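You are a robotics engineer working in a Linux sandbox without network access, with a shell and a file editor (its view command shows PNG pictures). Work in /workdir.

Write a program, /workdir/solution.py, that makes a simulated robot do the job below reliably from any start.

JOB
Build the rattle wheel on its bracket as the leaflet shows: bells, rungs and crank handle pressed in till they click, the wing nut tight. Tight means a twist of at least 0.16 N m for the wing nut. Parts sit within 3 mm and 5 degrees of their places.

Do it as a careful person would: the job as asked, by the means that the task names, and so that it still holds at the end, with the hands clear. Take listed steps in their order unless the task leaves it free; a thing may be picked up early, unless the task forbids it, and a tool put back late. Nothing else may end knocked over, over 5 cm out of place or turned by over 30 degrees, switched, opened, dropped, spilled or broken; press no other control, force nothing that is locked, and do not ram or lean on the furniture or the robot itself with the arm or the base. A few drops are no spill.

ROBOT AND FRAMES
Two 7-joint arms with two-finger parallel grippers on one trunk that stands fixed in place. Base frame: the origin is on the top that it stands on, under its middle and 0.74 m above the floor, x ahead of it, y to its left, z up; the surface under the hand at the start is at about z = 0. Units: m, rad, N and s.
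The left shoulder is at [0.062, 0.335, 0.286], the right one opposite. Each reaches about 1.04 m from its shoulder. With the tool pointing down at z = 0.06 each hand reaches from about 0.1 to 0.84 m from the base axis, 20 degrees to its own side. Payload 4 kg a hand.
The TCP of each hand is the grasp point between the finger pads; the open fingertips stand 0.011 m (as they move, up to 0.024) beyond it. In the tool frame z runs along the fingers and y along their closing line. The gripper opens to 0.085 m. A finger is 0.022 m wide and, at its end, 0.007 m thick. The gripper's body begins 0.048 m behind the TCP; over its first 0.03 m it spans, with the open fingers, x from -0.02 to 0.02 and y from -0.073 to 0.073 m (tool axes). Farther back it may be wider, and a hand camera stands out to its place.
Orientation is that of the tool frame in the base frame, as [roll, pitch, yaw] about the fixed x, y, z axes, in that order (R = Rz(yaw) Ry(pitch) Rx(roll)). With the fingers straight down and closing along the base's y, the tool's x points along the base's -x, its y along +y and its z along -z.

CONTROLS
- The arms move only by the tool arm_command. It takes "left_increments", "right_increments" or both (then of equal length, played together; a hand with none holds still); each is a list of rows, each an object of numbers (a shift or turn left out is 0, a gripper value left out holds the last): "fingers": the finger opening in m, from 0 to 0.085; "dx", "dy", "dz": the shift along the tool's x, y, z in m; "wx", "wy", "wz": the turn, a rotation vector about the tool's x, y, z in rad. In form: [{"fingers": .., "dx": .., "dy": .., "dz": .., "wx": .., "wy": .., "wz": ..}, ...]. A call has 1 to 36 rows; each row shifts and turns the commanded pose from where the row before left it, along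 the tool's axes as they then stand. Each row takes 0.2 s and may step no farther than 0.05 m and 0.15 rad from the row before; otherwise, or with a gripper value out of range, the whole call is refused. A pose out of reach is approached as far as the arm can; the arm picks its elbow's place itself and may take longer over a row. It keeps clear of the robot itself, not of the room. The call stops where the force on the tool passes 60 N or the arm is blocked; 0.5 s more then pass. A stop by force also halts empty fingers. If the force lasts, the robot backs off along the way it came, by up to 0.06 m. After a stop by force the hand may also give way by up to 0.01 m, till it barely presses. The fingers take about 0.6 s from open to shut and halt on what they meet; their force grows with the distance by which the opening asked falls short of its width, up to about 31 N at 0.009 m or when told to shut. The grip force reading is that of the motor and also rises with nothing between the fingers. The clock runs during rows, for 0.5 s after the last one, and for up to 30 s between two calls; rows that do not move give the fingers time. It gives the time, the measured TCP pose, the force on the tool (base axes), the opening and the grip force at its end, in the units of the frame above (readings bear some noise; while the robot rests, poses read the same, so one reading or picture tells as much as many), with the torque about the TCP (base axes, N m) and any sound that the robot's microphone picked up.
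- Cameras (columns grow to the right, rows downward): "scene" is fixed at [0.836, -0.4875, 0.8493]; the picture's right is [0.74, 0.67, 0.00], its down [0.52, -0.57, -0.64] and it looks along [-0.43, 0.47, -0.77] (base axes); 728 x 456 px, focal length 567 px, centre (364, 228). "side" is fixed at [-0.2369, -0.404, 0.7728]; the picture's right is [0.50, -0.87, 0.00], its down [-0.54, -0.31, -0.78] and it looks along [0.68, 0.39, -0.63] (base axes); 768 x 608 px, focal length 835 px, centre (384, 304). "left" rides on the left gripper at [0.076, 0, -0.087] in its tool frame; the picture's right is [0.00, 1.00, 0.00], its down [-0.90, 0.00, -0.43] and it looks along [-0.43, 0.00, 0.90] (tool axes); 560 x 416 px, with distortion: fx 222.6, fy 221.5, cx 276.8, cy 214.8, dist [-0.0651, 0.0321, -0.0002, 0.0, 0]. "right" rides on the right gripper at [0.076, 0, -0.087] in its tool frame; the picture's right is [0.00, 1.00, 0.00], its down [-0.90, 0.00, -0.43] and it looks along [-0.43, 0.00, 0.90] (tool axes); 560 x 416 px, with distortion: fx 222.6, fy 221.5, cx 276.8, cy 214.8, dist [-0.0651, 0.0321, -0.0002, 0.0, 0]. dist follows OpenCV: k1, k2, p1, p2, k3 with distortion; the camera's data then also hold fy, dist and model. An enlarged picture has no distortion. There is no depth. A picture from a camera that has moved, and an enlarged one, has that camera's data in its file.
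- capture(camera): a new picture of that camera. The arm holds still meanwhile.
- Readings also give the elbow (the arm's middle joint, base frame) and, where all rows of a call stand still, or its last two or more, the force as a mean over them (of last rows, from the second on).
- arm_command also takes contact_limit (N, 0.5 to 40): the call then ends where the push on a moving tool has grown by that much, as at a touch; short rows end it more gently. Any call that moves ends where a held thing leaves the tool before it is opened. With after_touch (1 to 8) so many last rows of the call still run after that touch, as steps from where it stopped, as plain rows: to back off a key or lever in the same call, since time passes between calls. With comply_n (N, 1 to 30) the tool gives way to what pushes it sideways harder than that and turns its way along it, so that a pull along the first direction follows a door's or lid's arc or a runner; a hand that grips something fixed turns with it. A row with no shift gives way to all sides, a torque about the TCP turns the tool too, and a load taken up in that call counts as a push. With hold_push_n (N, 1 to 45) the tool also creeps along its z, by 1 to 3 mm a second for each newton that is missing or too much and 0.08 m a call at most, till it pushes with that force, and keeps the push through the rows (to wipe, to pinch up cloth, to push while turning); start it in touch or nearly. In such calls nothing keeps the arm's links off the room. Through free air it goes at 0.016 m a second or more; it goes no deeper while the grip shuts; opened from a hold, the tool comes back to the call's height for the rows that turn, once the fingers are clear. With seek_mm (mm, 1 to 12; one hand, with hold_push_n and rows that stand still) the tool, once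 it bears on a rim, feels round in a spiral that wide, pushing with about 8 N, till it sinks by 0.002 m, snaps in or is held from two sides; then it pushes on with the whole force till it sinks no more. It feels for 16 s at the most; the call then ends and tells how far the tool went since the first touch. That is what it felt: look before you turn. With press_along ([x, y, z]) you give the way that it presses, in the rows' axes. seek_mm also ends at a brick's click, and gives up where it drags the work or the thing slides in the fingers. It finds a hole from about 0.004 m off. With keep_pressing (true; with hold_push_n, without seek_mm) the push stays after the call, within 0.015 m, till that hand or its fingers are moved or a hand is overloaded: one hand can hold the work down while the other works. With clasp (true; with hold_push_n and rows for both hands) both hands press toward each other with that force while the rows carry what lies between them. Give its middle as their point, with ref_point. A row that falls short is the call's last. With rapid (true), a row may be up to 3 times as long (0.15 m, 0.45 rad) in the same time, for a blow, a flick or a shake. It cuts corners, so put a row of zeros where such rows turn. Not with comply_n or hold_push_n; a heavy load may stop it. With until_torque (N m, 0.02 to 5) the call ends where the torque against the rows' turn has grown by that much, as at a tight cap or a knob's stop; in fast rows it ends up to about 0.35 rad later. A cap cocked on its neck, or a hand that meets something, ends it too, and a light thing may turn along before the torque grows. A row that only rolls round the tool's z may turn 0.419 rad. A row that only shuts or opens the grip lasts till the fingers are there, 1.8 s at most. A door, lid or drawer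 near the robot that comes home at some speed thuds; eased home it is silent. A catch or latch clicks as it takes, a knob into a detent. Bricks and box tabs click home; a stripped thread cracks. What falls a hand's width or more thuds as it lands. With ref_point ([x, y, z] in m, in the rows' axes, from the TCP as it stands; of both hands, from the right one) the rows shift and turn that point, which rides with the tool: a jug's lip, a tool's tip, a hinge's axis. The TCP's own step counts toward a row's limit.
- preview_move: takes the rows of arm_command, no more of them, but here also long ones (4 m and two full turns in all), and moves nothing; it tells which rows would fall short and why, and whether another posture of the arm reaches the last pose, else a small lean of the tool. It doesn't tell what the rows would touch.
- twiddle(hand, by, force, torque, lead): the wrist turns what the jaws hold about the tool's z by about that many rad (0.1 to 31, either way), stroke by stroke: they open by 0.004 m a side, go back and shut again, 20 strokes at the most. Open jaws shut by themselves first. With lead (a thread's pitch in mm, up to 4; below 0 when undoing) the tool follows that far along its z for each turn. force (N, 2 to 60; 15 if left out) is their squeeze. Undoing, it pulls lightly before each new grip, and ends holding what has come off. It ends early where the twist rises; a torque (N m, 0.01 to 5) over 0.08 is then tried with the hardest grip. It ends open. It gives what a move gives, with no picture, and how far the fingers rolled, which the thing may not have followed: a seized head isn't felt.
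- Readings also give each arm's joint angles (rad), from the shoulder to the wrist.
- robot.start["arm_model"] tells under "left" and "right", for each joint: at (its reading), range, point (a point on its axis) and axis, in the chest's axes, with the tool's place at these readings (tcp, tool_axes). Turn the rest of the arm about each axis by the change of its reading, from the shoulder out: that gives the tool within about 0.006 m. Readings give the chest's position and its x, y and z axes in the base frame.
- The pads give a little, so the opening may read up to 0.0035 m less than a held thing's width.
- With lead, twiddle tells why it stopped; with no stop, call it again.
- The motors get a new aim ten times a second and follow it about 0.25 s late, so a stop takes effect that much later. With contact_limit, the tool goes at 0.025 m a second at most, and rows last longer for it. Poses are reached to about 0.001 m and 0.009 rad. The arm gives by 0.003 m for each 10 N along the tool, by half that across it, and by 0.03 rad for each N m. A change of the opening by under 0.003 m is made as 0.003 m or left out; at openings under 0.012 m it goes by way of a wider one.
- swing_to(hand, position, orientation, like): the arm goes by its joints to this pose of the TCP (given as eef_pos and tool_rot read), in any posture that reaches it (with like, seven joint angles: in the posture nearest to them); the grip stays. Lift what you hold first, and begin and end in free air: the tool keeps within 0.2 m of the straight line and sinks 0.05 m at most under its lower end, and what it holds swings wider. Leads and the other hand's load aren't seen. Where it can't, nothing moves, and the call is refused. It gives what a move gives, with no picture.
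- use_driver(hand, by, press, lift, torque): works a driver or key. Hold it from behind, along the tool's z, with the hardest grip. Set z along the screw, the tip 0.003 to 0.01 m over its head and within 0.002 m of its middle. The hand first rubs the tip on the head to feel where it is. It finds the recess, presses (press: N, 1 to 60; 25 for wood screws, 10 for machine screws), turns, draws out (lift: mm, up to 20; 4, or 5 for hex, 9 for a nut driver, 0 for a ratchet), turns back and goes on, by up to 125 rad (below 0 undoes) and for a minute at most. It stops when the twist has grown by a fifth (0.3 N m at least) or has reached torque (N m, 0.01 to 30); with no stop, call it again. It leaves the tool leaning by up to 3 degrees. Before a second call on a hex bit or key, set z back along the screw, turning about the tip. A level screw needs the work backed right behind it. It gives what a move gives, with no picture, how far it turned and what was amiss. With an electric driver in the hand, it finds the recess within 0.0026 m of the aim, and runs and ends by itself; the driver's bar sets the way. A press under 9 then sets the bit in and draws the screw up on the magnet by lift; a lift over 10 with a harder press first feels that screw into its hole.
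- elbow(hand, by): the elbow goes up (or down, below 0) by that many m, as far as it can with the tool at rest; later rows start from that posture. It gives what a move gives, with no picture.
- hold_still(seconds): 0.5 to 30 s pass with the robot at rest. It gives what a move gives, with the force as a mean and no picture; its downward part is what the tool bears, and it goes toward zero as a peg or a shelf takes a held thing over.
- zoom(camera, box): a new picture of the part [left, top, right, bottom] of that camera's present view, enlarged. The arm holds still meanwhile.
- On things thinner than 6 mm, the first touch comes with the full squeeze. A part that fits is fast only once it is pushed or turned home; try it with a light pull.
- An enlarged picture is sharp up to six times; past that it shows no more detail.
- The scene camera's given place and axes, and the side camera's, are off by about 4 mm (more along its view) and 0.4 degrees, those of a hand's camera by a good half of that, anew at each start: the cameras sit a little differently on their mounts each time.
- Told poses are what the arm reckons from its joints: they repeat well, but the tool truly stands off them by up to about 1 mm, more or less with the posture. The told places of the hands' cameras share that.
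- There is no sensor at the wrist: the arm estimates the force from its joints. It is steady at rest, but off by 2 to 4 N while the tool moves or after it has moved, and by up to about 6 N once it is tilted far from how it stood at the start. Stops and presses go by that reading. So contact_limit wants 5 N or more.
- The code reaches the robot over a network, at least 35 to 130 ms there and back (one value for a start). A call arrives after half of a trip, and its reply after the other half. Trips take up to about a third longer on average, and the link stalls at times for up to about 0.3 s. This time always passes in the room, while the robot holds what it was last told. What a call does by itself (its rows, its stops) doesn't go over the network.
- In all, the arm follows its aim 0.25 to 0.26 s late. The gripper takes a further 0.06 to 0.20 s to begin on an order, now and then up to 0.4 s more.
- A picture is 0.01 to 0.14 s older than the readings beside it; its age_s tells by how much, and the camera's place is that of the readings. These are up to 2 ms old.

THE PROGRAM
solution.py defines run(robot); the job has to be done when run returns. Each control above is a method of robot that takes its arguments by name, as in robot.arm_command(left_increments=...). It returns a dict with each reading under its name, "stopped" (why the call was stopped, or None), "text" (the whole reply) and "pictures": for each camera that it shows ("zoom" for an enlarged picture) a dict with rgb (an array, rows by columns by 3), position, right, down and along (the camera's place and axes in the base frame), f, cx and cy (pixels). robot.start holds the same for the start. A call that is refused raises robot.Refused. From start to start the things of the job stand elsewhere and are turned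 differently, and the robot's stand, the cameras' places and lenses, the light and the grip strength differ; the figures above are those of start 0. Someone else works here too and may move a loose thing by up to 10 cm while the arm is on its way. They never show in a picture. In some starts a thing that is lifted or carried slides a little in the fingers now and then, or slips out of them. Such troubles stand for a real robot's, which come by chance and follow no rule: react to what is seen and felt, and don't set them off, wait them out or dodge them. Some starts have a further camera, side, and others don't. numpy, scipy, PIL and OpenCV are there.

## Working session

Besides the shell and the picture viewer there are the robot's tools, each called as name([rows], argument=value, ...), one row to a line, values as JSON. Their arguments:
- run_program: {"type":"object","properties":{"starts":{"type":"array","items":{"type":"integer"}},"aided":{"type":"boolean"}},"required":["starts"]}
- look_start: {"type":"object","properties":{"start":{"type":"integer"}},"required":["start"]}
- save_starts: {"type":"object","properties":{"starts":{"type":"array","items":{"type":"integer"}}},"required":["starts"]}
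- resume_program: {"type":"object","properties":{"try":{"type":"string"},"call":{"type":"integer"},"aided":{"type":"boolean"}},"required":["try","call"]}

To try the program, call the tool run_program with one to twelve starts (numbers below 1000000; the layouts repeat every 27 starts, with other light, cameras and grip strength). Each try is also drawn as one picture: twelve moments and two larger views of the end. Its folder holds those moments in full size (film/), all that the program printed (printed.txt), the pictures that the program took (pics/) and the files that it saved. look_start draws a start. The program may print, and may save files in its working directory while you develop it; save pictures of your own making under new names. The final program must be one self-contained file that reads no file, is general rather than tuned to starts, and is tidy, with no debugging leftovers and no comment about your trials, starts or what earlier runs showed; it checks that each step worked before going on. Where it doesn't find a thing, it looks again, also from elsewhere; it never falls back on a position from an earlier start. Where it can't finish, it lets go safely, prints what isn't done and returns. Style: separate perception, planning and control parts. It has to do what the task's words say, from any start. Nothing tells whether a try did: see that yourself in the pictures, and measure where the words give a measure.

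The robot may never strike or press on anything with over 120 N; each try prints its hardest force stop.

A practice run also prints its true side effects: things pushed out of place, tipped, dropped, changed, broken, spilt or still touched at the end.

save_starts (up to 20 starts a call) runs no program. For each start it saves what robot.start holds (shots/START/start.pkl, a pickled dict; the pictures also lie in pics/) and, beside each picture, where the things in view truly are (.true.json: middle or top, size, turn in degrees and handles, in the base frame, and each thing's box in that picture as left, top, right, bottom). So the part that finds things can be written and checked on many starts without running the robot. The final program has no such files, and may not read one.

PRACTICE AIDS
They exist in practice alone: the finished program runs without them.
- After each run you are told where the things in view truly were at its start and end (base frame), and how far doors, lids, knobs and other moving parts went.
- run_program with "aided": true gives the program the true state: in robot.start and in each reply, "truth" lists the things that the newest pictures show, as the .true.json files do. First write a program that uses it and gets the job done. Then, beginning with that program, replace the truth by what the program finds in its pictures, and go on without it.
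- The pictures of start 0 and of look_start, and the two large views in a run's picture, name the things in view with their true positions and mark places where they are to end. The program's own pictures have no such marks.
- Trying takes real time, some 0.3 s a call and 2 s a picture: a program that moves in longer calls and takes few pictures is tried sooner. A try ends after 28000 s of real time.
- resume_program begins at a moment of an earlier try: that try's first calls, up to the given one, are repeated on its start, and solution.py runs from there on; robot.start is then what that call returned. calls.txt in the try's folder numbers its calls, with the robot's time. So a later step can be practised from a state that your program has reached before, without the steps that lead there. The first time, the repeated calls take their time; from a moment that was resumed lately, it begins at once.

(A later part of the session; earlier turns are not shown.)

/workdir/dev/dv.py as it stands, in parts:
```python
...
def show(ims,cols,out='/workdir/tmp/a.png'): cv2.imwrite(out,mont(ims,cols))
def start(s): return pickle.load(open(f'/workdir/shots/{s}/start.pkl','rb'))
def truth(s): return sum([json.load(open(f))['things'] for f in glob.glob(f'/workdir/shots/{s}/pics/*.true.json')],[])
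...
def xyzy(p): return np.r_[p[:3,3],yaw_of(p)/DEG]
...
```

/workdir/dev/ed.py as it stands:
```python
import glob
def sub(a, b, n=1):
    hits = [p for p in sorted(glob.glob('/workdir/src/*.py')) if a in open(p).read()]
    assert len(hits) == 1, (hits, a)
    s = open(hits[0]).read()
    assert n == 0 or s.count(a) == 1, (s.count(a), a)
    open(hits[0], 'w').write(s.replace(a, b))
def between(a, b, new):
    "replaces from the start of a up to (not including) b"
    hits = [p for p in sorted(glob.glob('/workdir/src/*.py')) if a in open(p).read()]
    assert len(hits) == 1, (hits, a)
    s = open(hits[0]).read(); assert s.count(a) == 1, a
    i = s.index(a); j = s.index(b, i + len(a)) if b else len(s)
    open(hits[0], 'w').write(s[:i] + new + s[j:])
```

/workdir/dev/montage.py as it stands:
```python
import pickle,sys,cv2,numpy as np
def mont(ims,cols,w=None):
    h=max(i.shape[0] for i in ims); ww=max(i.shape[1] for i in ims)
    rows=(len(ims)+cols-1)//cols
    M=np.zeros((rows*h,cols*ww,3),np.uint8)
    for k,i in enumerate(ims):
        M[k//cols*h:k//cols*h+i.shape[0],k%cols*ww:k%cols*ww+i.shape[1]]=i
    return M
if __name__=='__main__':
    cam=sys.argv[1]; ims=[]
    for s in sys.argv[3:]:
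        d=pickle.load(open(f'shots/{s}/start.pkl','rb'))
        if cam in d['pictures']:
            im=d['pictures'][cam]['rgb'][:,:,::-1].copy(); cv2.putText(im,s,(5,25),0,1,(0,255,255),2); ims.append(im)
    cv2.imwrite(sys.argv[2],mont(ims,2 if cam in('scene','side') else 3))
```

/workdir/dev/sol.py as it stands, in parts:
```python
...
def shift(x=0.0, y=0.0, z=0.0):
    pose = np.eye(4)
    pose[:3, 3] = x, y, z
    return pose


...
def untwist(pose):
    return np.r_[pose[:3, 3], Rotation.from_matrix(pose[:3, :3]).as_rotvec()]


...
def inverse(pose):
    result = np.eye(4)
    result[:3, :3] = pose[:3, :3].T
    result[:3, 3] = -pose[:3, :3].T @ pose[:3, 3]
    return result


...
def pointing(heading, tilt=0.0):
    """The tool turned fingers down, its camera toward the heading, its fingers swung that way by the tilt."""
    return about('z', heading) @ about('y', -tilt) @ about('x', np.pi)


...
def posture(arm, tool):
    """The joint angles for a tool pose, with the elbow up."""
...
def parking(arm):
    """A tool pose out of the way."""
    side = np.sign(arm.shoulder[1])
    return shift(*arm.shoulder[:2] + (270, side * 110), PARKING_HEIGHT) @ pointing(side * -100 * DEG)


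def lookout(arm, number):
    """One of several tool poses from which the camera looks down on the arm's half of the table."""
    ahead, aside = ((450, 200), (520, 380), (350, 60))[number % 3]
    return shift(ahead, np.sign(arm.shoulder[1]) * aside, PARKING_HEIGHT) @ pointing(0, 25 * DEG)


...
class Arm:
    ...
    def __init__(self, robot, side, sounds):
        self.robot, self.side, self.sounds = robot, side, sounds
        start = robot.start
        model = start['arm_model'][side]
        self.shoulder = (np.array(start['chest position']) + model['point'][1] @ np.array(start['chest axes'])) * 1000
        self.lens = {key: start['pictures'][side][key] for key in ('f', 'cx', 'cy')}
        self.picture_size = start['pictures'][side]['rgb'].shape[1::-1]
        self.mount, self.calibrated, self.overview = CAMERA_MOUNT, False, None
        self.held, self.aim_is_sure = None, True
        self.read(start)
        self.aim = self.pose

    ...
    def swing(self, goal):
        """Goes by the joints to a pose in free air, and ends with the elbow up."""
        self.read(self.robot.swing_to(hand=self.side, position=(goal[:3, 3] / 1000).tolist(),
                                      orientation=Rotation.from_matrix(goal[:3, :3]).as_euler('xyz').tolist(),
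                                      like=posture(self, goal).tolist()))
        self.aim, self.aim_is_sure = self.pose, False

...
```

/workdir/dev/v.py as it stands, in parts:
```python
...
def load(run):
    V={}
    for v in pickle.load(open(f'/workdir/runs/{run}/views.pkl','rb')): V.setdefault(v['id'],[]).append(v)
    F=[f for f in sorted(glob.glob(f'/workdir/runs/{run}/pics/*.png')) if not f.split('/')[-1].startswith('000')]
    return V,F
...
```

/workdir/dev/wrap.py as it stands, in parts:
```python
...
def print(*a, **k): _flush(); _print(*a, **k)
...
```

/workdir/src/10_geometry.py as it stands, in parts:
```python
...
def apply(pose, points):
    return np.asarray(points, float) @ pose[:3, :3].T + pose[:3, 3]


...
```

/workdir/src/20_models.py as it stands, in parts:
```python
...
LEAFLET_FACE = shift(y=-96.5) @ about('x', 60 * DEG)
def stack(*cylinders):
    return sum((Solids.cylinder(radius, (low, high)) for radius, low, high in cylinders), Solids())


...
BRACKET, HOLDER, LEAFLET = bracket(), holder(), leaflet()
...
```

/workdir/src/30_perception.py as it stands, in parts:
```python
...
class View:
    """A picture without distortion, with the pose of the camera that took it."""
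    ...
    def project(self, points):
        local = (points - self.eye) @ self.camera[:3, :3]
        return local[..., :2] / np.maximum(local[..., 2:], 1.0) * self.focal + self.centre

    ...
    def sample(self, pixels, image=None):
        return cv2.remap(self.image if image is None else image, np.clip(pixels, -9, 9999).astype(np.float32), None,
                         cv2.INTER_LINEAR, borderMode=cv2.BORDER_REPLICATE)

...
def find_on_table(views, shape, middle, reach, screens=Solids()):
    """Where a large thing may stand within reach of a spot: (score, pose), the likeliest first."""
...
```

```bash
cd /workdir; grep -n "INJECT" runs/031_start27/out.txt; grep -n -A40 "INJECT cover" runs/031_start27/out.txt | cut -c1-170 | head -90
```

```text
59:INJECT spacer 0.18
337:INJECT rung 0.35
492:INJECT cover disc 0.66
492:INJECT cover disc 0.66
493-  #383 646s r (372.7 27.0 177.6 h75 t0.2) n15  F[0.4, 0.3, 0.3] Tz-0.14 g0.0 q3 -0.36 q5 0.21 q7 0.27 DROPPED: the held thing left the tool 
494-cover disc on the rungs: the cover disc slipped out of the fingers
495-  #384 647s r (372.7 27.0 177.6 h75 t0.2) n1  F[0.5, 0.3, 0.4] Tz-0.15 g0.0 q3 -0.36 q5 0.21 q7 0.27  
496-  #385 650s r (372.8 27.8 222.8 h75 t0.2) n6 contact=20 F[-0.5, -1.5, -0.9] Tz-0.12 g0.0 q3 -0.37 q5 0.19 q7 0.29  
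497-  #386 651s r (449.0 -80.9 237.3 h56 t11.8) n5  F[1.8, 0.4, 0.0] Tz-0.05 g84.8 q3 -0.32 q5 0.02 q7 0.41  
498-    locate holder pic[146] (556.0 -90.4 -0.1 y3.6 l0.0) sup 0.86 n208 d[ 0.1 -0.6  0.   0.   0.  -0.1]
499-    fit hub disc pic[147] (400.4 13.9 29.6 y129.5 l0.0) sup 0.89 n1121 d[-0.7  0.1  0.1  0.   0.  -0.1]
500-    find cover disc [('0.22', '(177.5 79.6 0.0 y22.1 l0.0)')] ['0.21', '0.02', '-0.11']  0.9s
501-    leads [[307.0, -378.0, 8.0], [201.0, 76.0, 8.0]] 
502-  #390 658s r (306.9 -402.4 120.1 h-90 t-22.1) n24  F[1.4, -0.3, 1.6] Tz0.08 g84.8 q3 0.33 q5 -0.54 q7 -0.42  
503-  #392 662s r (304.9 -377.9 124.5 h0 t-8.0) n14  F[0.3, -1.2, 0.1] Tz-0.20 g84.8 q3 0.05 q5 0.02 q7 0.17  
504-  #394 665s r (307.4 -352.9 187.6 h90 t-8.0) n13  F[0.6, -2.2, -1.0] Tz-0.20 g84.8 q3 -0.21 q5 0.20 q7 1.36  
505-    find_part cover disc pic[149, 150, 151] at [ 307. -378.    8.] -> (0.0 0.0 0.0 y0.0 l0.0) sup 0.00 n0 ev -0.0 6.3s
506-  #396 676s r (222.9 63.1 122.3 h-30 t-22.1) n19  F[-0.5, -0.3, 1.3] Tz0.05 g84.8 q3 -0.06 q5 -0.48 q7 -1.09  
507-  #398 680s r (213.1 97.9 121.8 h60 t-21.9) n13  F[-2.5, -1.1, 0.6] Tz0.01 g84.8 q3 -0.28 q5 0.12 q7 -0.27  
508-  #400 682s r (224.6 34.4 183.9 h120 t15.1) n10  F[-0.2, -0.1, -1.1] Tz-0.07 g84.8 q3 -0.94 q5 0.22 q7 0.82  
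509-    find_part cover disc pic[152, 153, 154] at [201.  76.   8.] -> (0.0 0.0 0.0 y0.0 l0.0) sup 0.00 n0 ev -0.0 7.9s
510-  #402 693s r (349.1 -14.0 223.1 h60 t15.0) n9  F[-2.6, -0.7, 0.9] Tz-0.26 g84.8 q3 -0.59 q5 0.15 q7 0.10  
511-  #404 695s r (372.6 52.3 160.3 h90 t-22.3) n7  F[-1.0, -1.6, 2.9] Tz-0.17 g84.8 q3 -0.48 q5 0.50 q7 0.28  
512-  #406 698s r (372.4 -109.4 167.9 h90 t48.1) n10  F[0.3, 0.7, 0.3] Tz-0.01 g84.8 q3 -1.31 q5 0.27 q7 1.14  
513-    find_part cover disc pic[155, 156, 157] at [373.  27.  47.] -> (0.0 0.0 0.0 y0.0 l0.0) sup 0.00 n0 ev -0.0 10.3s
514-  #408 711s r (327.0 -444.5 429.1 h100 t0.3) n13  F[-0.1, -0.5, -1.0] Tz-0.18 g84.8 q3 -1.97 q5 0.49 q7 1.47  
515-  #409 717s r swing_to (376.1 -444.0 430.3 h100 t0.1) n0  F[1.5, -1.7, -1.1] Tz-0.20 g84.8 q3 -0.09 q5 0.00 q7 2.09  
516-    leads [[441.0, -24.0, 44.0], [303.0, -121.0, 8.0]] 
517-  #411 723s r (454.3 -45.3 157.0 h-60 t-21.8) n24  F[1.0, -0.9, -0.1] Tz0.15 g84.8 q3 0.02 q5 -0.46 q7 -1.18  
518-  #413 727s r (399.6 -48.3 219.6 h30 t14.8) n17  F[1.6, -0.8, -1.5] Tz0.02 g84.8 q3 -0.19 q5 0.15 q7 -0.32  
519-  #415 729s r (463.3 -10.7 157.6 h30 t-22.0) n6  F[-0.7, 0.3, 0.3] Tz0.11 g84.8 q3 -0.17 q5 0.07 q7 -0.18  
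520-    find_part cover disc pic[159, 160, 161] at [441. -24.  44.] -> (0.0 0.0 0.0 y0.0 l0.0) sup 0.00 n0 ev -0.0 10.3s
521-  #417 742s r (255.6 -120.7 184.0 h-0 t15.0) n8  F[1.5, -1.1, 1.2] Tz-0.13 g84.8 q3 -0.21 q5 0.38 q7 -1.35  
522-  #419 744s r (324.6 -108.9 121.2 h30 t-22.0) n7  F[0.0, -0.6, 0.3] Tz-0.05 g84.8 q3 -0.39 q5 0.16 q7 -0.32  
523-  #421 748s r (290.0 -99.0 121.2 h120 t-21.9) n13  F[1.7, -0.1, 0.9] Tz-0.24 g84.8 q3 -0.66 q5 0.73 q7 0.36  
524-    find_part cover disc pic[162, 163, 164] at [ 303. -121.    8.] -> (0.0 0.0 0.0 y0.0 l0.0) sup 0.00 n0 ev -0.0 5.8s
525-  #423 758s r (304.3 14.2 120.9 h-30 t-21.8) n20  F[-0.6, -1.9, 0.2] Tz-0.22 g84.8 q3 -0.25 q5 -0.29 q7 -1.07  
526-  #425 761s r (241.0 3.2 183.7 h30 t15.2) n10  F[0.4, -0.9, -0.6] Tz-0.13 g84.8 q3 -0.28 q5 0.38 q7 -0.99  
527-  #427 763s r (294.8 48.4 121.4 h60 t-22.1) n7  F[-0.7, -1.6, 1.9] Tz0.04 g84.8 q3 -0.50 q5 0.33 q7 -0.25  
528-    find_part cover disc pic[165, 166, 167] at [283.  27.   8.] -> (0.0 0.0 0.0 y0.0 l0.0) sup 0.00 n0 ev -0.0 5.8s
529-  #429 771s r (394.6 -50.4 133.4 h30 t-21.9) n8  F[-0.9, 1.2, -0.1] Tz0.08 g84.8 q3 -0.39 q5 0.18 q7 -0.33  
530-  #431 774s r (348.4 -104.1 195.0 h60 t15.0) n7  F[-0.6, -2.4, -0.6] Tz0.06 g84.8 q3 -0.81 q5 0.09 q7 0.34  
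531-  #433 777s r (360.5 -41.8 133.1 h120 t-22.0) n12  F[1.1, -0.5, 0.0] Tz-0.08 g84.8 q3 -0.67 q5 0.76 q7 0.50  
532-    find_part cover disc pic[168, 169, 170] at [373. -63.  20.] -> (0.0 0.0 0.0 y0.0 l0.0) sup 0.00 n0 ev -0.0 6.3s
```

```bash
cd /workdir; cat dev/v.py | head -30; python dev/v.py 031_start27 3 0.8 146 152 153 154 155 156
```

```text
"v.py run cols scale id... : pictures of a run with the fits drawn"
import sys,pickle,glob,cv2,numpy as np
sys.path.insert(0,'/workdir/dev')
from montage import mont
def load(run):
    V={}
    for v in pickle.load(open(f'/workdir/runs/{run}/views.pkl','rb')): V.setdefault(v['id'],[]).append(v)
    F=[f for f in sorted(glob.glob(f'/workdir/runs/{run}/pics/*.png')) if not f.split('/')[-1].startswith('000')]
    return V,F
if __name__=='__main__':
    run=sys.argv[1]; V,F=load(run); ims=[]; sc=float(sys.argv[3])
    for a in sys.argv[4:]:
        i=int(a.rstrip('n')); im=cv2.imread(F[i-1]); im=cv2.resize(im,None,fx=sc,fy=sc,interpolation=cv2.INTER_AREA)
        if not a.endswith('n'):
            for k,f in enumerate(sum([v['fits'] for v in V.get(i,[])],[])[-3:]):
                for u in f['pts']: cv2.circle(im,tuple(np.round(((u+.5)*sc-.5)*16).astype(int).tolist()),14,[(0,255,0),(255,255,0),(255,0,255)][k%3],-1,cv2.LINE_AA,4)
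        cv2.putText(im,str(i),(3,14),0,0.5,(0,255,255),1); ims.append(im)
    cv2.imwrite('/workdir/tmp/a.png',mont(ims,int(sys.argv[2])))
```

View /workdir/tmp/a.png

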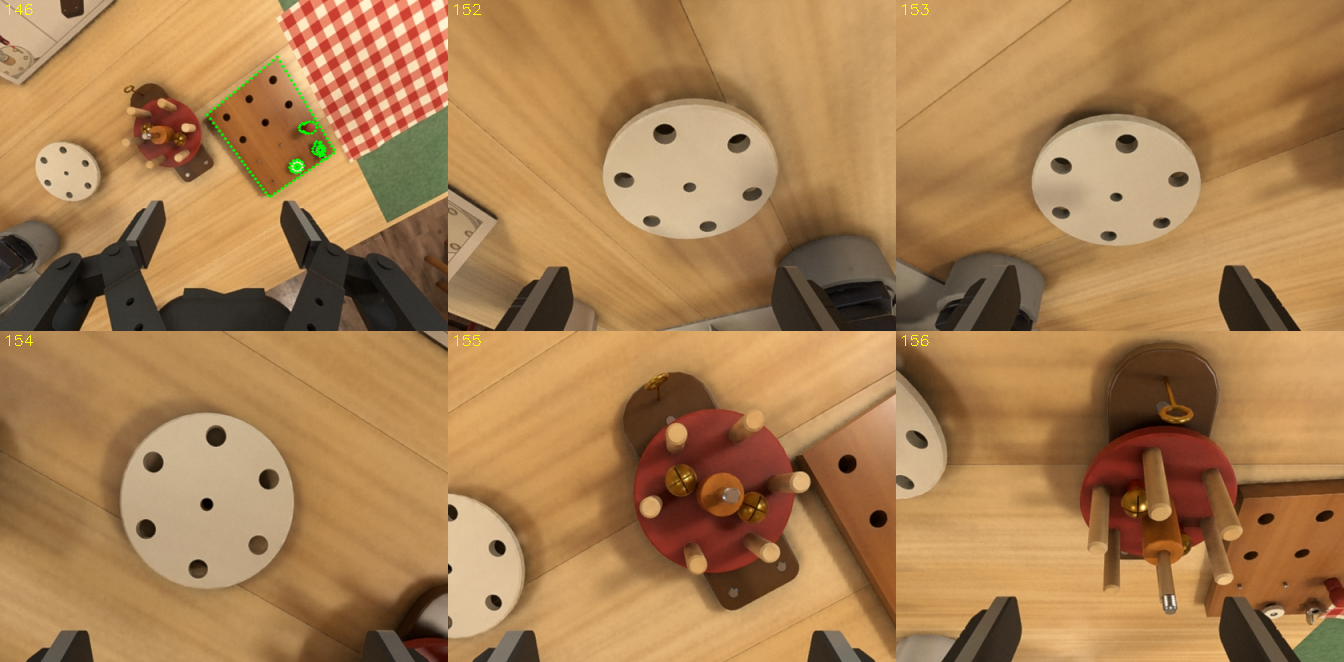

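```bash
cd /workdir; sed -n 1,40p runs/031_start35/out.txt | cut -c1-200; grep -h "swing_to" runs/03[01]*/out.txt | cut -c1-130 | awk '{print $3,$5,$6,$7,$8,$9,$16,$17,$18,$19,$20,$21}' | sort | uniq | head -40
```

```text
cwd /workdir/runs/031_start35
NO SIDE CAMERA
    find holder [('0.36', '(549.4 -60.6 0.0 y-17.6 l0.0)')] ['-0.03', '-0.10', '-0.12']  9.6s
finding the things: the holder did not show clearly
  #1 6s r (374.7 -267.3 359.4 h-180 t0.0) n1  F[0.2, -0.1, 0.0] Tz0.05 g85.2 q3 1.26 q5 0.50 q7 2.30  
  #2 9s r (374.3 -267.0 404.7 h-180 t0.0) n6 contact=20 F[-1.1, -1.4, -4.2] Tz0.02 g85.2 q3 1.24 q5 0.47 q7 2.33  
  #3 10s r (374.4 -267.0 404.5 h-180 t0.0) n1  F[-1.1, -1.4, -4.2] Tz0.02 g85.2 q3 1.24 q5 0.47 q7 2.33  
  #4 12s r (334.5 -438.3 429.6 h100 t-0.1) n11  F[0.7, 1.9, -1.9] Tz0.07 g85.2 q3 1.15 q5 0.36 q7 1.62  
  #5 13s l (446.6 112.1 370.3 h-180 t-0.2) n2  F[0.0, -0.1, -0.8] Tz-0.07 g85.2 q3 -0.63 q5 0.22 q7 2.44  
  #6 16s l (330.3 445.3 430.8 h-100 t0.0) n11  F[-0.4, 0.2, 0.4] Tz0.01 g85.2 q3 -0.12 q5 -0.01 q7 2.16  
  #8 20s r (450.9 -199.2 430.8 h-0 t25.1) n17  F[-2.0, -0.9, -1.2] Tz-0.05 g85.2 q3 0.48 q5 0.26 q7 -0.55  
  #10 24s r (335.3 -437.9 429.7 h100 t0.3) n17  F[0.9, 1.7, -1.0] Tz-0.11 g85.2 q3 1.18 q5 0.32 q7 1.69  
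  #11 29s l (449.8 199.4 428.5 h-0 t25.0) n17  F[2.4, -0.1, -2.3] Tz0.08 g85.2 q3 -0.89 q5 0.12 q7 -0.41  
  #13 33s l (330.4 444.6 429.7 h-100 t0.1) n17  F[-0.8, 0.8, 0.0] Tz0.03 g85.2 q3 -0.09 q5 -0.00 q7 2.16  
    find holder [('0.93', '(546.0 -63.6 0.0 y-17.6 l0.0)')] ['0.93', '0.93', '0.09']  31.3s
    find bracket [('1.08', '(402.7 14.0 0.0 y89.5 l0.0)')] ['1.07', '1.07', '0.26']  8.2s
    find hub disc [('0.75', '(193.3 -134.6 0.0 y47.9 l0.0)')] ['0.75', '0.21', '-0.02']  3.7s
    find cover disc [('0.92', '(186.7 60.2 0.0 y12.4 l0.0)')] ['0.92', '0.04', '-0.04']  3.9s
    find leaflet [('1.31', '(528.4 254.9 0.0 y17.4 l0.0)')] ['1.29', '1.29', '0.15']  14.3s
  #14 64s r (335.4 -437.8 429.8 h100 t0.3) n2  F[0.9, 1.7, -0.9] Tz-0.11 g85.2 q3 1.18 q5 0.32 q7 1.69  
  #15 65s l (330.5 445.8 429.9 h-100 t0.2) n2  F[-1.2, 0.5, 0.4] Tz0.02 g85.2 q3 -0.09 q5 -0.00 q7 2.16  
  #16 72s l swing_to (380.8 445.6 429.7 h-100 t0.3) n0  F[-1.0, 1.1, 0.8] Tz0.06 g85.2 q3 1.04 q5 0.73 q7 1.17  
  #18 73s l (330.5 445.6 430.5 h-100 t-0.2) n3  F[0.7, 0.5, -1.0] Tz-0.04 g85.2 q3 0.99 q5 0.59 q7 1.26  
  #19 74s l swing_to (381.1 445.0 430.3 h-100 t-0.3) n0  F[0.0, 0.9, -0.1] Tz0.11 g85.2 q3 1.18 q5 0.63 q7 1.33  
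  #20 78s l (523.5 49.5 220.3 h-154 t-0.5) n18  F[-0.2, 0.8, 0.4] Tz-0.13 g85.2 q3 1.58 q5 1.10 q7 1.43  ['left hand out of reach, approached as far as the arm can: row 14 (row 14: joint 1 at its end 
  #21 81s l (329.5 444.4 431.9 h-100 t0.1) n15  F[1.6, 0.6, -0.5] Tz-0.06 g85.2 q3 1.05 q5 0.52 q7 1.38  
  #22 83s l swing_to (381.2 444.3 429.8 h-100 t0.2) n0  F[-1.4, -0.2, -0.7] Tz0.07 g85.2 q3 1.27 q5 0.55 q7 1.43  
  #23 87s l (523.2 49.9 218.6 h-154 t-0.2) n18  F[-0.6, 1.1, -0.4] Tz-0.06 g85.2 q3 1.59 q5 1.09 q7 1.44  ['left hand out of reach, approached as far as the arm can: row 14 (row 14: joint 1 at its end
finding the things: the left arm did not get where it was sent
  #24 87s l (523.1 50.0 218.9 h-154 t-0.2) n1  F[-0.6, 1.1, -0.4] Tz-0.07 g85.2 q3 1.59 q5 1.09 q7 1.44  
  #25 89s l (525.1 51.4 234.7 h-154 t-0.6) n6 contact=20 F[0.1, -0.2, -1.6] Tz0.00 g85.2 q3 1.60 q5 1.06 q7 1.45  ['left hand out of reach, approached as far as the arm can: row 3 (row 3: joint 1 at i
  #26 90s l (525.9 52.2 245.3 h-154 t-0.8) n4  F[1.3, 0.8, -1.5] Tz-0.04 g85.2 q3 1.64 q5 1.02 q7 1.49  ['left hand out of reach, approached as far as the arm can: row 1 (row 1: joint 1 at its end (1 
  #27 93s l (329.6 445.9 429.3 h-100 t0.4) n15  F[1.0, 0.5, -1.0] Tz-0.09 g85.2 q3 1.04 q5 0.53 q7 1.36  
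  #28 94s r (335.0 -436.7 429.7 h100 t0.2) n1  F[0.2, 1.2, -1.2] Tz0.08 g85.2 q3 1.17 q5 0.32 q7 1.69  
  #29 95s r (334.5 -438.0 430.9 h100 t0.2) n2  F[0.4, 0.5, -1.1] Tz0.00 g85.2 q3 1.17 q5 0.32 q7 1.69  
  #31 99s l (520.5 380.0 430.6 h-0 t25.2) n17  F[1.4, 1.0, -2.0] Tz-0.02 g85.2 q3 1.66 q5 0.10 q7 0.05  
  #33 103s l (330.5 444.8 430.3 h-100 t-0.2) n17  F[0.3, 0.7, -0.3] Tz0.04 g85.2 q3 1.04 q5 0.53 q7 1.37  
  #34 107s r (520.5 -379.4 430.3 h0 t25.1) n17  F[-1.9, 1.2, -0.8] Tz-0.14 g85.2 q3 1.85 q5 0.00 q7 0.14  
  #36 111s r (334.6 -438.1 429.3 h100 t-0.5) n17  F[0.2, 1.8, -0.9] Tz0.12 g85.2 q3 1.15 q5 0.30 q7 1.71  
    find holder [('0.97', '(546.5 -63.5 0.0 y-17.9 l0.0)')] ['0.97', '0.96', '0.05']  19.4s
l (380.2 445.8 429.7 h-100 t0.4) q3 1.04 q5 0.73 q7 1.17
l (380.3 445.3 430.0 h-100 t0.3) q3 1.26 q5 0.56 q7 1.42
l (380.4 445.2 429.8 h-100 t0.2) q3 1.25 q5 0.56 q7 1.42
l (380.5 444.6 430.0 h-100 t0.3) q3 1.25 q5 0.56 q7 1.42
l (380.5 445.1 430.1 h-100 t-0.1) q3 1.05 q5 0.73 q7 1.17
l (380.5 445.2 430.2 h-100 t0.2) q3 1.05 q5 0.73 q7 1.18
l (380.6 445.0 430.1 h-100 t0.1) q3 1.05 q5 0.73 q7 1.18
l (380.6 445.2 429.9 h-100 t0.1) q3 1.25 q5 0.56 q7 1.42
l (380.6 445.4 430.1 h-100 t-0.1) q3 1.05 q5 0.73 q7 1.17
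l (380.6 445.7 429.5 h-100 t0.2) q3 1.26 q5 0.55 q7 1.43
l (380.7 445.1 429.5 h-100 t0.1) q3 1.25 q5 0.56 q7 1.42
l (380.7 445.1 430.5 h-100 t0.1) q3 1.25 q5 0.56 q7 1.42
l (380.7 445.2 429.6 h-100 t-0.0) q3 1.25 q5 0.56 q7 1.43
l (380.7 445.4 429.8 h-100 t-0.2) q3 1.05 q5 0.73 q7 1.18
l (380.7 445.4 429.9 h-100 t0.0) q3 1.25 q5 0.56 q7 1.42
l (380.8 444.7 429.9 h-100 t0.1) q3 1.24 q5 0.56 q7 1.41
l (380.8 444.7 430.3 h-100 t0.1) q3 1.24 q5 0.57 q7 1.40
l (380.8 444.7 430.3 h-100 t0.2) q3 1.17 q5 0.63 q7 1.32
l (380.8 445.6 429.7 h-100 t0.3) q3 1.04 q5 0.73 q7 1.17
l (380.9 444.9 430.1 h-100 t0.2) q3 1.24 q5 0.57 q7 1.40
l (380.9 445.0 430.2 h-100 t0.1) q3 1.27 q5 0.54 q7 1.45
l (380.9 445.3 430.4 h-100 t0.1) q3 1.24 q5 0.57 q7 1.41
l (380.9 445.4 429.6 h-100 t-0.1) q3 1.05 q5 0.73 q7 1.17
l (380.9 445.4 430.2 h-100 t0.1) q3 1.25 q5 0.56 q7 1.42
l (381.0 444.8 430.2 h-100 t0.2) q3 1.05 q5 0.73 q7 1.17
l (381.0 444.9 429.6 h-100 t0.2) q3 1.29 q5 0.52 q7 1.47
l (381.0 444.9 429.9 h-100 t0.0) q3 1.24 q5 0.56 q7 1.41
l (381.0 445.1 429.6 h-100 t0.4) q3 1.25 q5 0.56 q7 1.42
l (381.0 445.3 429.8 h-100 t-0.1) q3 1.05 q5 0.73 q7 1.17
l (381.0 445.3 429.8 h-100 t0.1) q3 1.05 q5 0.73 q7 1.17
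l (381.0 445.3 430.0 h-100 t0.2) q3 1.18 q5 0.63 q7 1.33
l (381.1 445.0 429.9 h-100 t0.1) q3 1.25 q5 0.56 q7 1.42
l (381.1 445.0 430.2 h-100 t0.0) q3 1.18 q5 0.63 q7 1.33
l (381.1 445.0 430.3 h-100 t-0.3) q3 1.18 q5 0.63 q7 1.33
l (381.1 445.4 430.1 h-100 t0.1) q3 1.30 q5 0.52 q7 1.47
l (381.2 444.3 429.8 h-100 t0.2) q3 1.27 q5 0.55 q7 1.43
l (381.3 445.2 429.8 h-100 t0.3) q3 1.24 q5 0.57 q7 1.40
l (381.3 445.4 429.7 h-100 t-0.1) q3 1.27 q5 0.55 q7 1.44
l (381.4 445.5 429.6 h-100 t0.2) q3 1.28 q5 0.54 q7 1.45
r (375.5 -443.9 429.9 h100 t-0.3) q3 -0.07 q5 0.01 q7 2.08
```

```bash
cd /workdir; python - <<'E'
import pickle,numpy as np
np.set_printoptions(precision=2,suppress=True,linewidth=170)
for s in (0,8,35,4,10):
    st=pickle.load(open(f'shots/{s}/start.pkl','rb'))
    print(s, st['left_joint angles'], st['right_joint angles'], st['chest position'], st['left_eef_pos'], st['right_eef_pos'])
m=st['arm_model']['left']
print(m['range'], m['axis'], m['point'])
print(st['arm_model']['right']['range'])
E
```

```text
0 [0.353, 0.403, -0.326, 1.354, 0.129, 1.401, 2.468] [1.48, -0.241, 0.813, 1.669, 0.176, 1.641, 2.471] [-0.0, 0.0001, 0.2859] [0.4533, 0.0796, 0.3128] [0.3003, -0.2266, 0.4089]
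8 [0.028, 0.325, -0.621, 1.386, 0.187, 1.491, 2.501] [2.159, -0.545, 1.293, 1.674, 0.524, 1.623, 2.26] [-0.0, 0.0001, 0.2857] [0.4377, 0.1403, 0.3525] [0.3822, -0.2564, 0.359]
35 [0.093, 0.393, -0.627, 1.419, 0.229, 1.401, 2.419] [2.084, -0.525, 1.264, 1.696, 0.501, 1.614, 2.3] [0.0001, -0.0002, 0.2858] [0.4462, 0.1119, 0.3155] [0.3746, -0.2673, 0.3594]
4 [0.531, 0.138, -0.115, 1.393, 0.016, 1.611, 2.498] [-0.483, 0.33, -1.147, 1.515, 0.302, 1.491, 2.475] [-0.0001, 0.0002, 0.2859] [0.359, 0.1116, 0.4063] [0.4142, -0.2, 0.3531]
10 [0.731, 0.597, -0.042, 0.766, 0.024, 1.778, 2.381] [0.7, 0.26, 1.354, 1.499, -0.257, 1.583, -2.496] [0.0001, 0.0, 0.2857] [0.458, -0.0407, 0.3893] [0.4097, -0.4478, 0.3838]
[[-3.05433, 3.05433], [-2.19911, 2.19911], [-3.05433, 3.05433], [0.03491, 2.53073], [-3.05433, 3.05433], [-2.04204, 2.04204], [-3.05433, 3.05433]] [[0.0, 0.0, -1.0], [0.6673, 0.7448, 0.0], [0.4189, -0.3753, 0.8268], [0.6927, 0.7209, -0.0237], [0.709, -0.6745, 0.2058], [0.6892, 0.7245, 0.0], [0.0003, -0.0003, -1.0]] [[0.06, 0.33, -0.1283], [0.0636, 0.334, 0.0], [0.156, 0.2598, 0.174], [0.2397, 0.1762, 0.3481], [0.3831, 0.0311, 0.3911], [0.458, -0.0405, 0.4129], [0.458, -0.0407, 0.2455]]
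[[-3.05433, 3.05433], [-2.19911, 2.19911], [-3.05433, 3.05433], [0.03491, 2.53073], [-3.05433, 3.05433], [-2.04204, 2.04204], [-3.05433, 3.05433]]
```

```bash
cd /workdir; cat src/*.py > dev/sol.py; python - <<'E'
import sys; sys.path.insert(0,'dev')
from dv import *
st=start(10)
for side in ('left','right'):
    m=st['arm_model'][side]; print(side, m['at']); print(np.array(m['axis']))
    def fk(q):
        T=np.eye(4)
        for a,p,q0,qq in zip(m['axis'],m['point'],m['at'],q):
            R=np.eye(4); R[:3,:3]=Rotation.from_rotvec(np.array(a)*(qq-q0)).as_matrix(); p=np.array(p)*1e3
            T=T@shift(*p)@R@shift(*-p)
        P=shift(*np.array(m['tcp'])*1e3); P[:3,:3]=np.array(m['tool_axes']).T
        return shift(z=285.7)@T@P
    class A: shoulder=(np.array(st['chest position'])+m['point'][1])*1e3
    for g in (shift(50)@parking(A), lookout(A,0), shift(400,0,200)@pointing(0.5,0.3)):
        q=posture(A,g); print(q, untwist(inverse(g)@fk(q)))
E
```

```text
left [0.73059, 0.59743, -0.04224, 0.76655, 0.02426, 1.77779, 2.38115]
[[ 0.    0.   -1.  ]
 [ 0.67  0.74  0.  ]
 [ 0.42 -0.38  0.83]
 [ 0.69  0.72 -0.02]
 [ 0.71 -0.67  0.21]
 [ 0.69  0.72  0.  ]
 [ 0.   -0.   -1.  ]]
[ 0.33  0.06  0.    1.4  -0.    1.68 -2.08] [222.49 -35.15  -0.01   0.    -0.     2.79]
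[-0.48 -0.06  0.    1.62 -0.21  1.2   0.52] [  -2.67 -262.86   -1.42    0.      0.     -0.  ]
[-0.98  0.47  0.    1.66 -0.35  1.01  1.66] [ 301.73 -583.4    93.16   -0.3     0.      0.96]
right [0.69918, 0.26058, 1.35507, 1.50011, -0.25656, 1.58371, -2.49582]
[[ 0.    0.    1.  ]
 [-0.64  0.77  0.  ]
 [-0.2  -0.17 -0.97]
 [ 0.58  0.77 -0.25]
 [-0.8   0.6  -0.01]
 [ 0.6   0.8   0.  ]
 [-0.   -0.    1.  ]]
[-0.33  0.06  0.    1.4  -0.    1.68  2.08] [ 5.74 -2.18 -0.02  0.    0.    0.  ]
[ 0.48 -0.06  0.    1.62  0.21  1.2  -0.52] [-3.77 -5.23 -1.66 -0.   -0.    0.  ]
[ 0.85  0.33  0.    1.89  0.17  0.65 -0.47] [-1.55 -6.5  -0.36 -0.   -0.    0.  ]
```

```bash
cd /workdir; cat > tmp/e.py <<'E'
import sys; sys.path.insert(0,'/workdir/dev')
from ed import *
sub("""        self.lens = {key""","""        self.senses = np.resize([np.sign(model['axis'][0][2]), 1], 7)  # the arms' joints count as mirror images
        self.lens = {key""")
sub("like=posture(self, goal).tolist()","like=(posture(self, goal) * self.senses).tolist()")
E
python tmp/e.py; sed -n 1,12p runs/031_start37/out.txt | cut -c1-200; grep -n "find leaflet" runs/031_start37/out.txt; tail -32 runs/031_start37/out.txt | cut -c1-170
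```

```text
cwd /workdir/runs/031_start37
NO SIDE CAMERA
    find holder [('0.28', '(486.7 -377.5 0.0 y124.1 l0.0)')] ['-0.00', '-0.03', '-0.03']  9.5s
finding the things: the holder did not show clearly
  #1 7s r (469.3 -484.8 364.6 h-180 t-0.1) n1  F[0.0, 0.2, 0.1] Tz0.00 g85.1 q3 1.02 q5 -0.33 q7 -2.46  
  #2 9s r (468.9 -484.6 410.3 h-180 t-0.1) n6 contact=20 F[-0.6, 2.3, -1.9] Tz-0.05 g85.1 q3 1.02 q5 -0.33 q7 -2.47  
  #3 10s r (468.8 -484.5 409.9 h-180 t-0.1) n1  F[-0.4, 2.4, -2.0] Tz-0.06 g85.1 q3 1.02 q5 -0.33 q7 -2.47  
  #4 18s r (331.4 -445.3 430.8 h100 t-0.3) n36  F[1.6, 0.2, 0.4] Tz-0.03 g85.1 q3 0.42 q5 0.03 q7 2.12  
  #5 19s l (540.2 -56.9 369.5 h180 t0.0) n2  F[0.5, 0.9, 0.5] Tz0.11 g85.1 q3 0.04 q5 -0.04 q7 2.47  
  #6 23s l (333.3 444.5 430.2 h-100 t0.1) n17  F[0.1, 0.2, 1.0] Tz0.11 g85.1 q3 0.46 q5 0.02 q7 2.12  
  #8 28s r (450.6 -200.1 430.7 h0 t24.9) n17  F[-0.9, 1.0, -1.5] Tz-0.09 g85.1 q3 -0.16 q5 0.17 q7 -0.47  
  #10 32s r (331.4 -445.0 430.8 h100 t-0.2) n17  F[-0.1, 2.7, -0.5] Tz-0.13 g85.1 q3 0.40 q5 0.02 q7 2.12  
19:    find leaflet [('0.61', '(912.6 -48.3 0.0 y-44.8 l0.0)')] ['0.58', '0.30', '0.20']  18.1s
  #311 660s r (459.8 -386.7 73.2 h34 t0.2) n6 contact=8 F[-0.1, 1.4, 1.4] Tz0.01 g23.7 q3 0.08 q5 -0.08 q7 0.82  
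  #312 661s r (459.9 -386.8 73.3 h34 t0.2) n1  F[-0.1, 1.3, 1.6] Tz0.02 g12.2 q3 0.08 q5 -0.08 q7 0.82  
    fit rung pic[115] (460.0 -386.6 5.1 y124.0 l0.0) sup 0.71 n218 d[-0.1  0.1  0.   0.   0.   0. ]
      in hand, expected (459.9 -386.5 5.1 y124.0 l0.0)
      truth spool rung [ 460. -386.   37.] yaw 34.0 tilt 0
INJECT rung 0.57
  #314 666s r (603.3 -452.4 210.2 h24 t0.0) n14  F[-0.5, 2.0, 0.3] Tz0.02 g0.0 q3 0.14 q5 -0.10 q7 0.71 DROPPED: the held thing left the tool ['heard: thud']
rung 3 pressed in: the rung slipped out of the fingers
  #315 666s r (603.4 -452.4 210.3 h24 t0.0) n1  F[-0.6, 1.9, 0.3] Tz0.02 g0.0 q3 0.14 q5 -0.10 q7 0.71  
  #316 669s r (603.7 -452.9 255.3 h24 t0.0) n6 contact=20 F[-0.1, 0.8, -1.1] Tz0.01 g0.0 q3 0.14 q5 -0.09 q7 0.70  
  #317 670s r (501.7 -460.3 237.3 h48 t12.0) n5  F[0.5, 1.6, 1.2] Tz0.07 g85.1 q3 -0.14 q5 -0.17 q7 1.32  
    locate holder pic[116] (481.8 -373.3 0.1 y123.9 l0.0) sup 0.78 n275 d[-0.8 -0.6  0.   0.   0.  -0.1]
    locate cover disc pic[116] (686.7 -550.1 0.0 y30.0 l0.0) sup 0.91 n140 d[ 0.4 -1.1  0.   0.   0.  -0.3]
    fit hub disc pic[117] (591.4 -471.6 30.0 y36.5 l0.0) sup 0.91 n855 d[ 0.  -1.1 -0.3  0.   0.  -0. ]
    fit rung pic[118] (547.4 -476.4 33.8 y36.5 l0.0) sup 0.33 n77 d[-0.2  0.2 -0.2  0.   0.   0. ] best of 4, first 0.25
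    leads [[709.0, -401.0, 8.0], [468.0, -396.0, 26.0], [435.0, -59.0, 8.0], [759.0, -451.0, 8.0]] 
  #321 677s r (708.4 -425.1 121.2 h-90 t-22.3) n23  F[-1.2, 0.9, 1.2] Tz0.09 g85.1 q3 0.27 q5 -0.59 q7 -1.12  
  #323 681s r (660.0 -400.6 114.4 h0 t15.1) n17  F[0.4, 1.2, -0.6] Tz-0.05 g85.1 q3 0.05 q5 -0.12 q7 0.23  
  #325 685s r (708.6 -374.7 121.3 h90 t-21.9) n17  F[-0.3, 1.9, 0.3] Tz-0.22 g85.1 q3 -0.04 q5 0.43 q7 1.34  
    find_part rung pic[119, 120, 121] at [ 709. -401.    8.] -> (741.4 -384.8 6.5 y-62.4 l90.1) sup 0.79 n312 ev 6.0 9.0s
      truth spool rung [ 712. -397.    6.] yaw 114.0 tilt 90
    plan_transfer -> None
    plan_transfer -> None
  #327 696s r (501.2 -459.9 236.7 h48 t12.1) n9  F[1.2, 2.4, 0.1] Tz-0.08 g85.1 q3 -0.17 q5 -0.16 q7 1.31  
    locate holder pic[122] (481.7 -373.2 0.1 y124.0 l0.0) sup 0.77 n275 d[-0.7 -0.6  0.   0.   0.  -0. ]
    locate cover disc pic[122] (686.8 -549.7 0.0 y30.0 l0.0) sup 0.90 n140 d[ 0.7 -0.7  0.   0.   0.  -0.4]
    fit hub disc pic[123] (591.5 -471.4 30.0 y36.4 l0.0) sup 0.90 n851 d[ 0.2 -1.  -0.2  0.   0.  -0. ]
    plan_rescue -> None 31.8s
Stopped: no way to take hold of the rung. Not done: rung 3 pressed in, rung 4 pressed in, rung 5 pressed in, rung 6 pressed in, cover disc on the rungs, wheel turned as s
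  #330 728s r (501.2 -459.9 236.7 h49 t12.0) n1  F[1.1, 2.5, 0.0] Tz-0.09 g85.1 q3 -0.17 q5 -0.15 q7 1.31  
  #331 730s r (501.0 -460.0 281.9 h48 t12.0) n6 contact=20 F[-1.1, 0.3, -1.1] Tz-0.02 g85.1 q3 -0.17 q5 -0.15 q7 1.29  
  #332 732s r (330.8 -444.7 429.8 h100 t-0.3) n8  F[2.2, 1.6, 0.4] Tz0.05 g85.1 q3 -0.23 q5 -0.00 q7 2.15  
```

```bash
cd /workdir; cat dev/f2.py; ls runs/031_start37 | head -30; ls runs/031_start37/pics | tail -5
```

```text
from dv import *
import sol
names={'holder':'parts holder','hub disc':'hub disc','cover disc':'cover disc','leaflet':'leaflet'}
f0=sol.find_on_table
for s in map(int,sys.argv[2:]):
    st=start(s); T=truth(s); out=[]
    def f(views,shape,*a):
        r=f0(views,shape,*a)
        t=[x for x in T if names.get(shape.name,'zz') in x['name']]
        if r:
            e=np.linalg.norm(np.array(t[0]['centre'][:2])*1e3-r[0][1][:2,3]) if t else -1
            others=[sc for sc,p in r if apart(p,r[0][1])>30]
            out.append('%s %.2f/%.2f e%.0f'%(shape.name[:4],r[0][0],max(others,default=0),e))
        else: out.append(shape.name+' none')
        return r
    sol.find_on_table=f
    w=World(); t=time.time(); m=w.lay_out([View(st['pictures'][c]) for c in sys.argv[1].split(',')],-1)
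    print(s,' | '.join(out),'%.0fs'%(time.time()-t),flush=True)
calls.txt
film
film.png
out.txt
pics
printed.txt
solution.py
state_160.pkl
state_189.pkl
state_276.pkl
state_304.pkl
state_33.pkl
state_332.pkl
state_48.pkl
state_77.pkl
views.pkl
366_zoom.png
368_zoom.json
368_zoom.png
369_zoom.json
369_zoom.png
```

```bash
cd /workdir; ls runs/031_start37/pics | head -12; python dev/v.py 031_start37 2 1.1 1 2 3 116
```

```text
000_left.json
000_left.png
000_right.json
000_right.png
000_scene.json
000_scene.png
000_side.json
000_side.png
010_scene.json
010_scene.png
012_zoom.json
012_zoom.png
```

View /workdir/tmp/a.png

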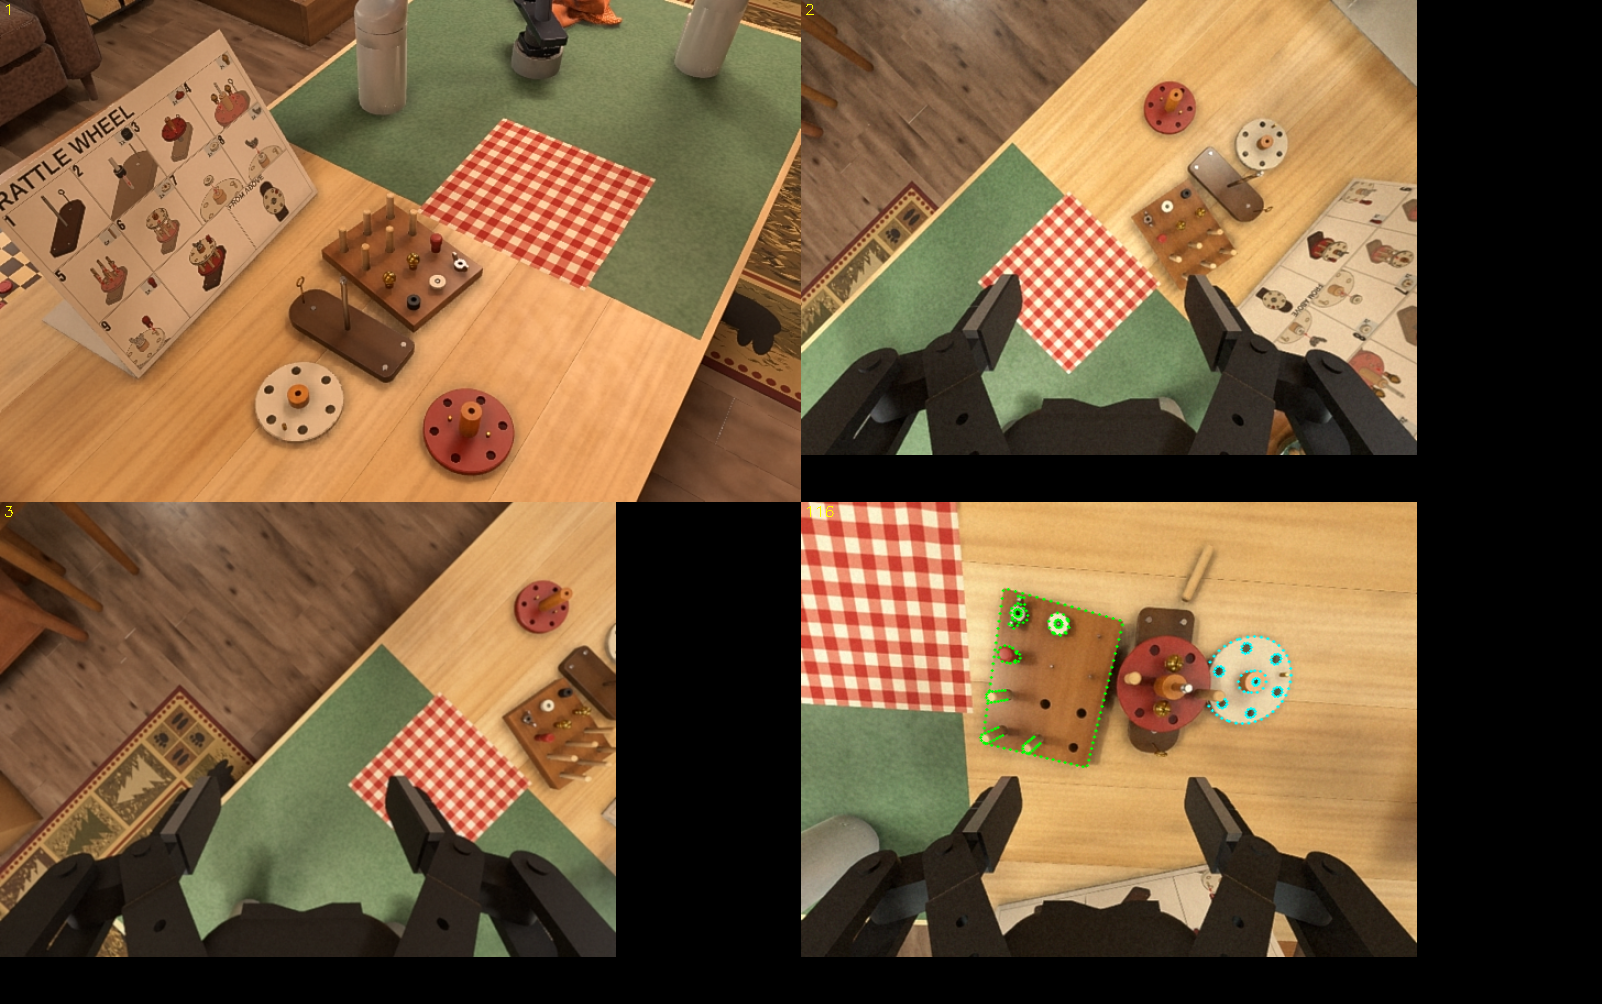

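```bash
cd /workdir; python - <<'E'
import sys; sys.path.insert(0,'dev')
from dv import *
ims=[]
for s,c in ((0,'scene'),(10,'scene'),(4,'side'),(35,'scene')):
    st=start(s); v=View(st['pictures'][c]); T=[t for t in truth(s) if 'leaflet' in t['name']][0]
    mid=np.array(T['centre'][:2])*1e3
    f=find_on_table([v],LEAFLET,mid,60)
    if not f: print(s,'none'); continue
    p=f[0][1]; print(s,T['centre'],T['yaw'],f[0][0],xyzy(p))
    g=np.stack(np.meshgrid(np.arange(-230,230,.7),np.arange(326,-20,-.7),[0.]),-1)[:,:,0]
    im=v.sample(v.project(apply(p@LEAFLET_FACE,g.reshape(-1,3)).reshape(g.shape))).clip(0,255).astype(np.uint8)[:,:,::-1].copy()
    for y in range(0,320,20): cv2.putText(im,str(y),(0,int((326-y)/.7)+3),0,.3,(0,255,0))
    for x in range(-210,211,35): cv2.putText(im,str(x),(int((x+230)/.7)-8,im.shape[0]-3),0,.3,(0,255,0))
    ims.append(im)
    gr=im.mean(2); rows=gr[:,40:-40]; d=np.median(cv2.blur(rows,(1,9))-rows,1); print('rows',[round(326-.7*i,1) for i in range(1,len(d)-1) if d[i]>4 and d[i]>=d[i-1] and d[i]>d[i+1]])
    cols=gr[120:-40]; d=np.median(cv2.blur(cols,(9,1))-cols,0); print('cols',[round(-230+.7*i,1) for i in range(1,len(d)-1) if d[i]>4 and d[i]>=d[i-1] and d[i]>d[i+1]])
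show(ims,2)
E
grep -n "class Outline" -A22 src/10_geometry.py; grep -n "class Shape" -A45 src/10_geometry.py
```

```text
0 [0.433, 0.333, 0.133] 0.0 0.2177992719737017 [438.29 316.21   0.    -0.14]
rows [307.8, 6.8]
cols [-95.6, 102.5, 201.2, 208.2]
10 [0.391, -0.693, 0.133] 139.0 0.46159953600975795 [ 391.85 -698.5     0.    138.32]
rows [307.8, 274.9, 186.7, 98.5, 11.0, 1.9]
cols [-208.3, -199.9, -99.8, -0.4, 101.1, 212.4]
4 [0.684, -0.314, 0.133] 175.0 0.24529421113333633 [ 687.47 -320.61    0.    174.87]
rows [95.0, 6.8, -1.6]
cols [-207.6, -106.1, 199.1, 208.2]
35 [0.528, 0.255, 0.133] 18.0 0.10296394559061789 [549.63 266.46   0.    18.41]
rows [305.7, 271.4, 95.7]
cols [-125.0, 75.9, 176.7, 183.7]
205:class Outline:
206-    """Straight edges through a row of corners."""
207-
208-    def __init__(self, corners, closed=True):
209-        corners = np.array(corners, float)
210-        self.corners = np.vstack([corners, corners[:1]]) if closed else corners
211-
212-    def edges(self, eye, step):
213-        along = np.diff(self.corners, axis=0)
214-        ends = np.r_[0, np.cumsum(np.linalg.norm(along, axis=1))]
215-        count = max(2, int(ends[-1] / step))
216-        spots = (np.arange(count) + 0.5) / count * ends[-1]
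217-        side = np.searchsorted(ends, spots) - 1
218-        directions = unit(along)[side]
219-        return self.corners[side] + directions * (spots - ends[side])[:, None], directions
220-
221-
222-class Shape:
223-    """A rigid thing: the pieces whose edges can be seen, and the solids that fill it."""
224-
225-    def __init__(self, name, pieces, solids, level, hull=None):
226-        self.name = name
227-        self.pieces = [p if isinstance(p, tuple) else (p, np.eye(4)) for p in pieces]
222:class Shape:
223-    """A rigid thing: the pieces whose edges can be seen, and the solids that fill it."""
224-
225-    def __init__(self, name, pieces, solids, level, hull=None):
226-        self.name = name
227-        self.pieces = [p if isinstance(p, tuple) else (p, np.eye(4)) for p in pieces]
228-        self.solids = solids  # lies within the thing
229-        self.hull = hull or solids  # holds the thing
230-        self.level = level  # the height at which most of its edges lie
231-        self.cloud = self.hull.surface(5.0)
232-        self.radius, self.height = np.hypot(*self.cloud[:, :2].T).max(), self.cloud[:, 2].max()
233-
234-    def edges(self, pose, eye, step):
235-        points, directions = [], []
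236-        for piece, place in self.pieces:
237-            at = pose @ place
238-            p, d = piece.edges(apply(inverse(at), eye), step)
239-            points.append(apply(at, p))
240-            directions.append(d @ at[:3, :3].T)
241-        return np.vstack(points), np.vstack(directions)
242-
243-    def joined(self, others):
244-        """This shape with others, given as (shape, pose in this one's frame), as one thing."""
245-        pieces, solids = list(self.pieces), self.solids
246-        for other, place in others:
247-            pieces += [(piece, place @ at) for piece, at in other.pieces]
248-            solids = solids + other.solids.moved(place)
249-        return Shape(self.name, pieces, solids, self.level)
250-
251-
```

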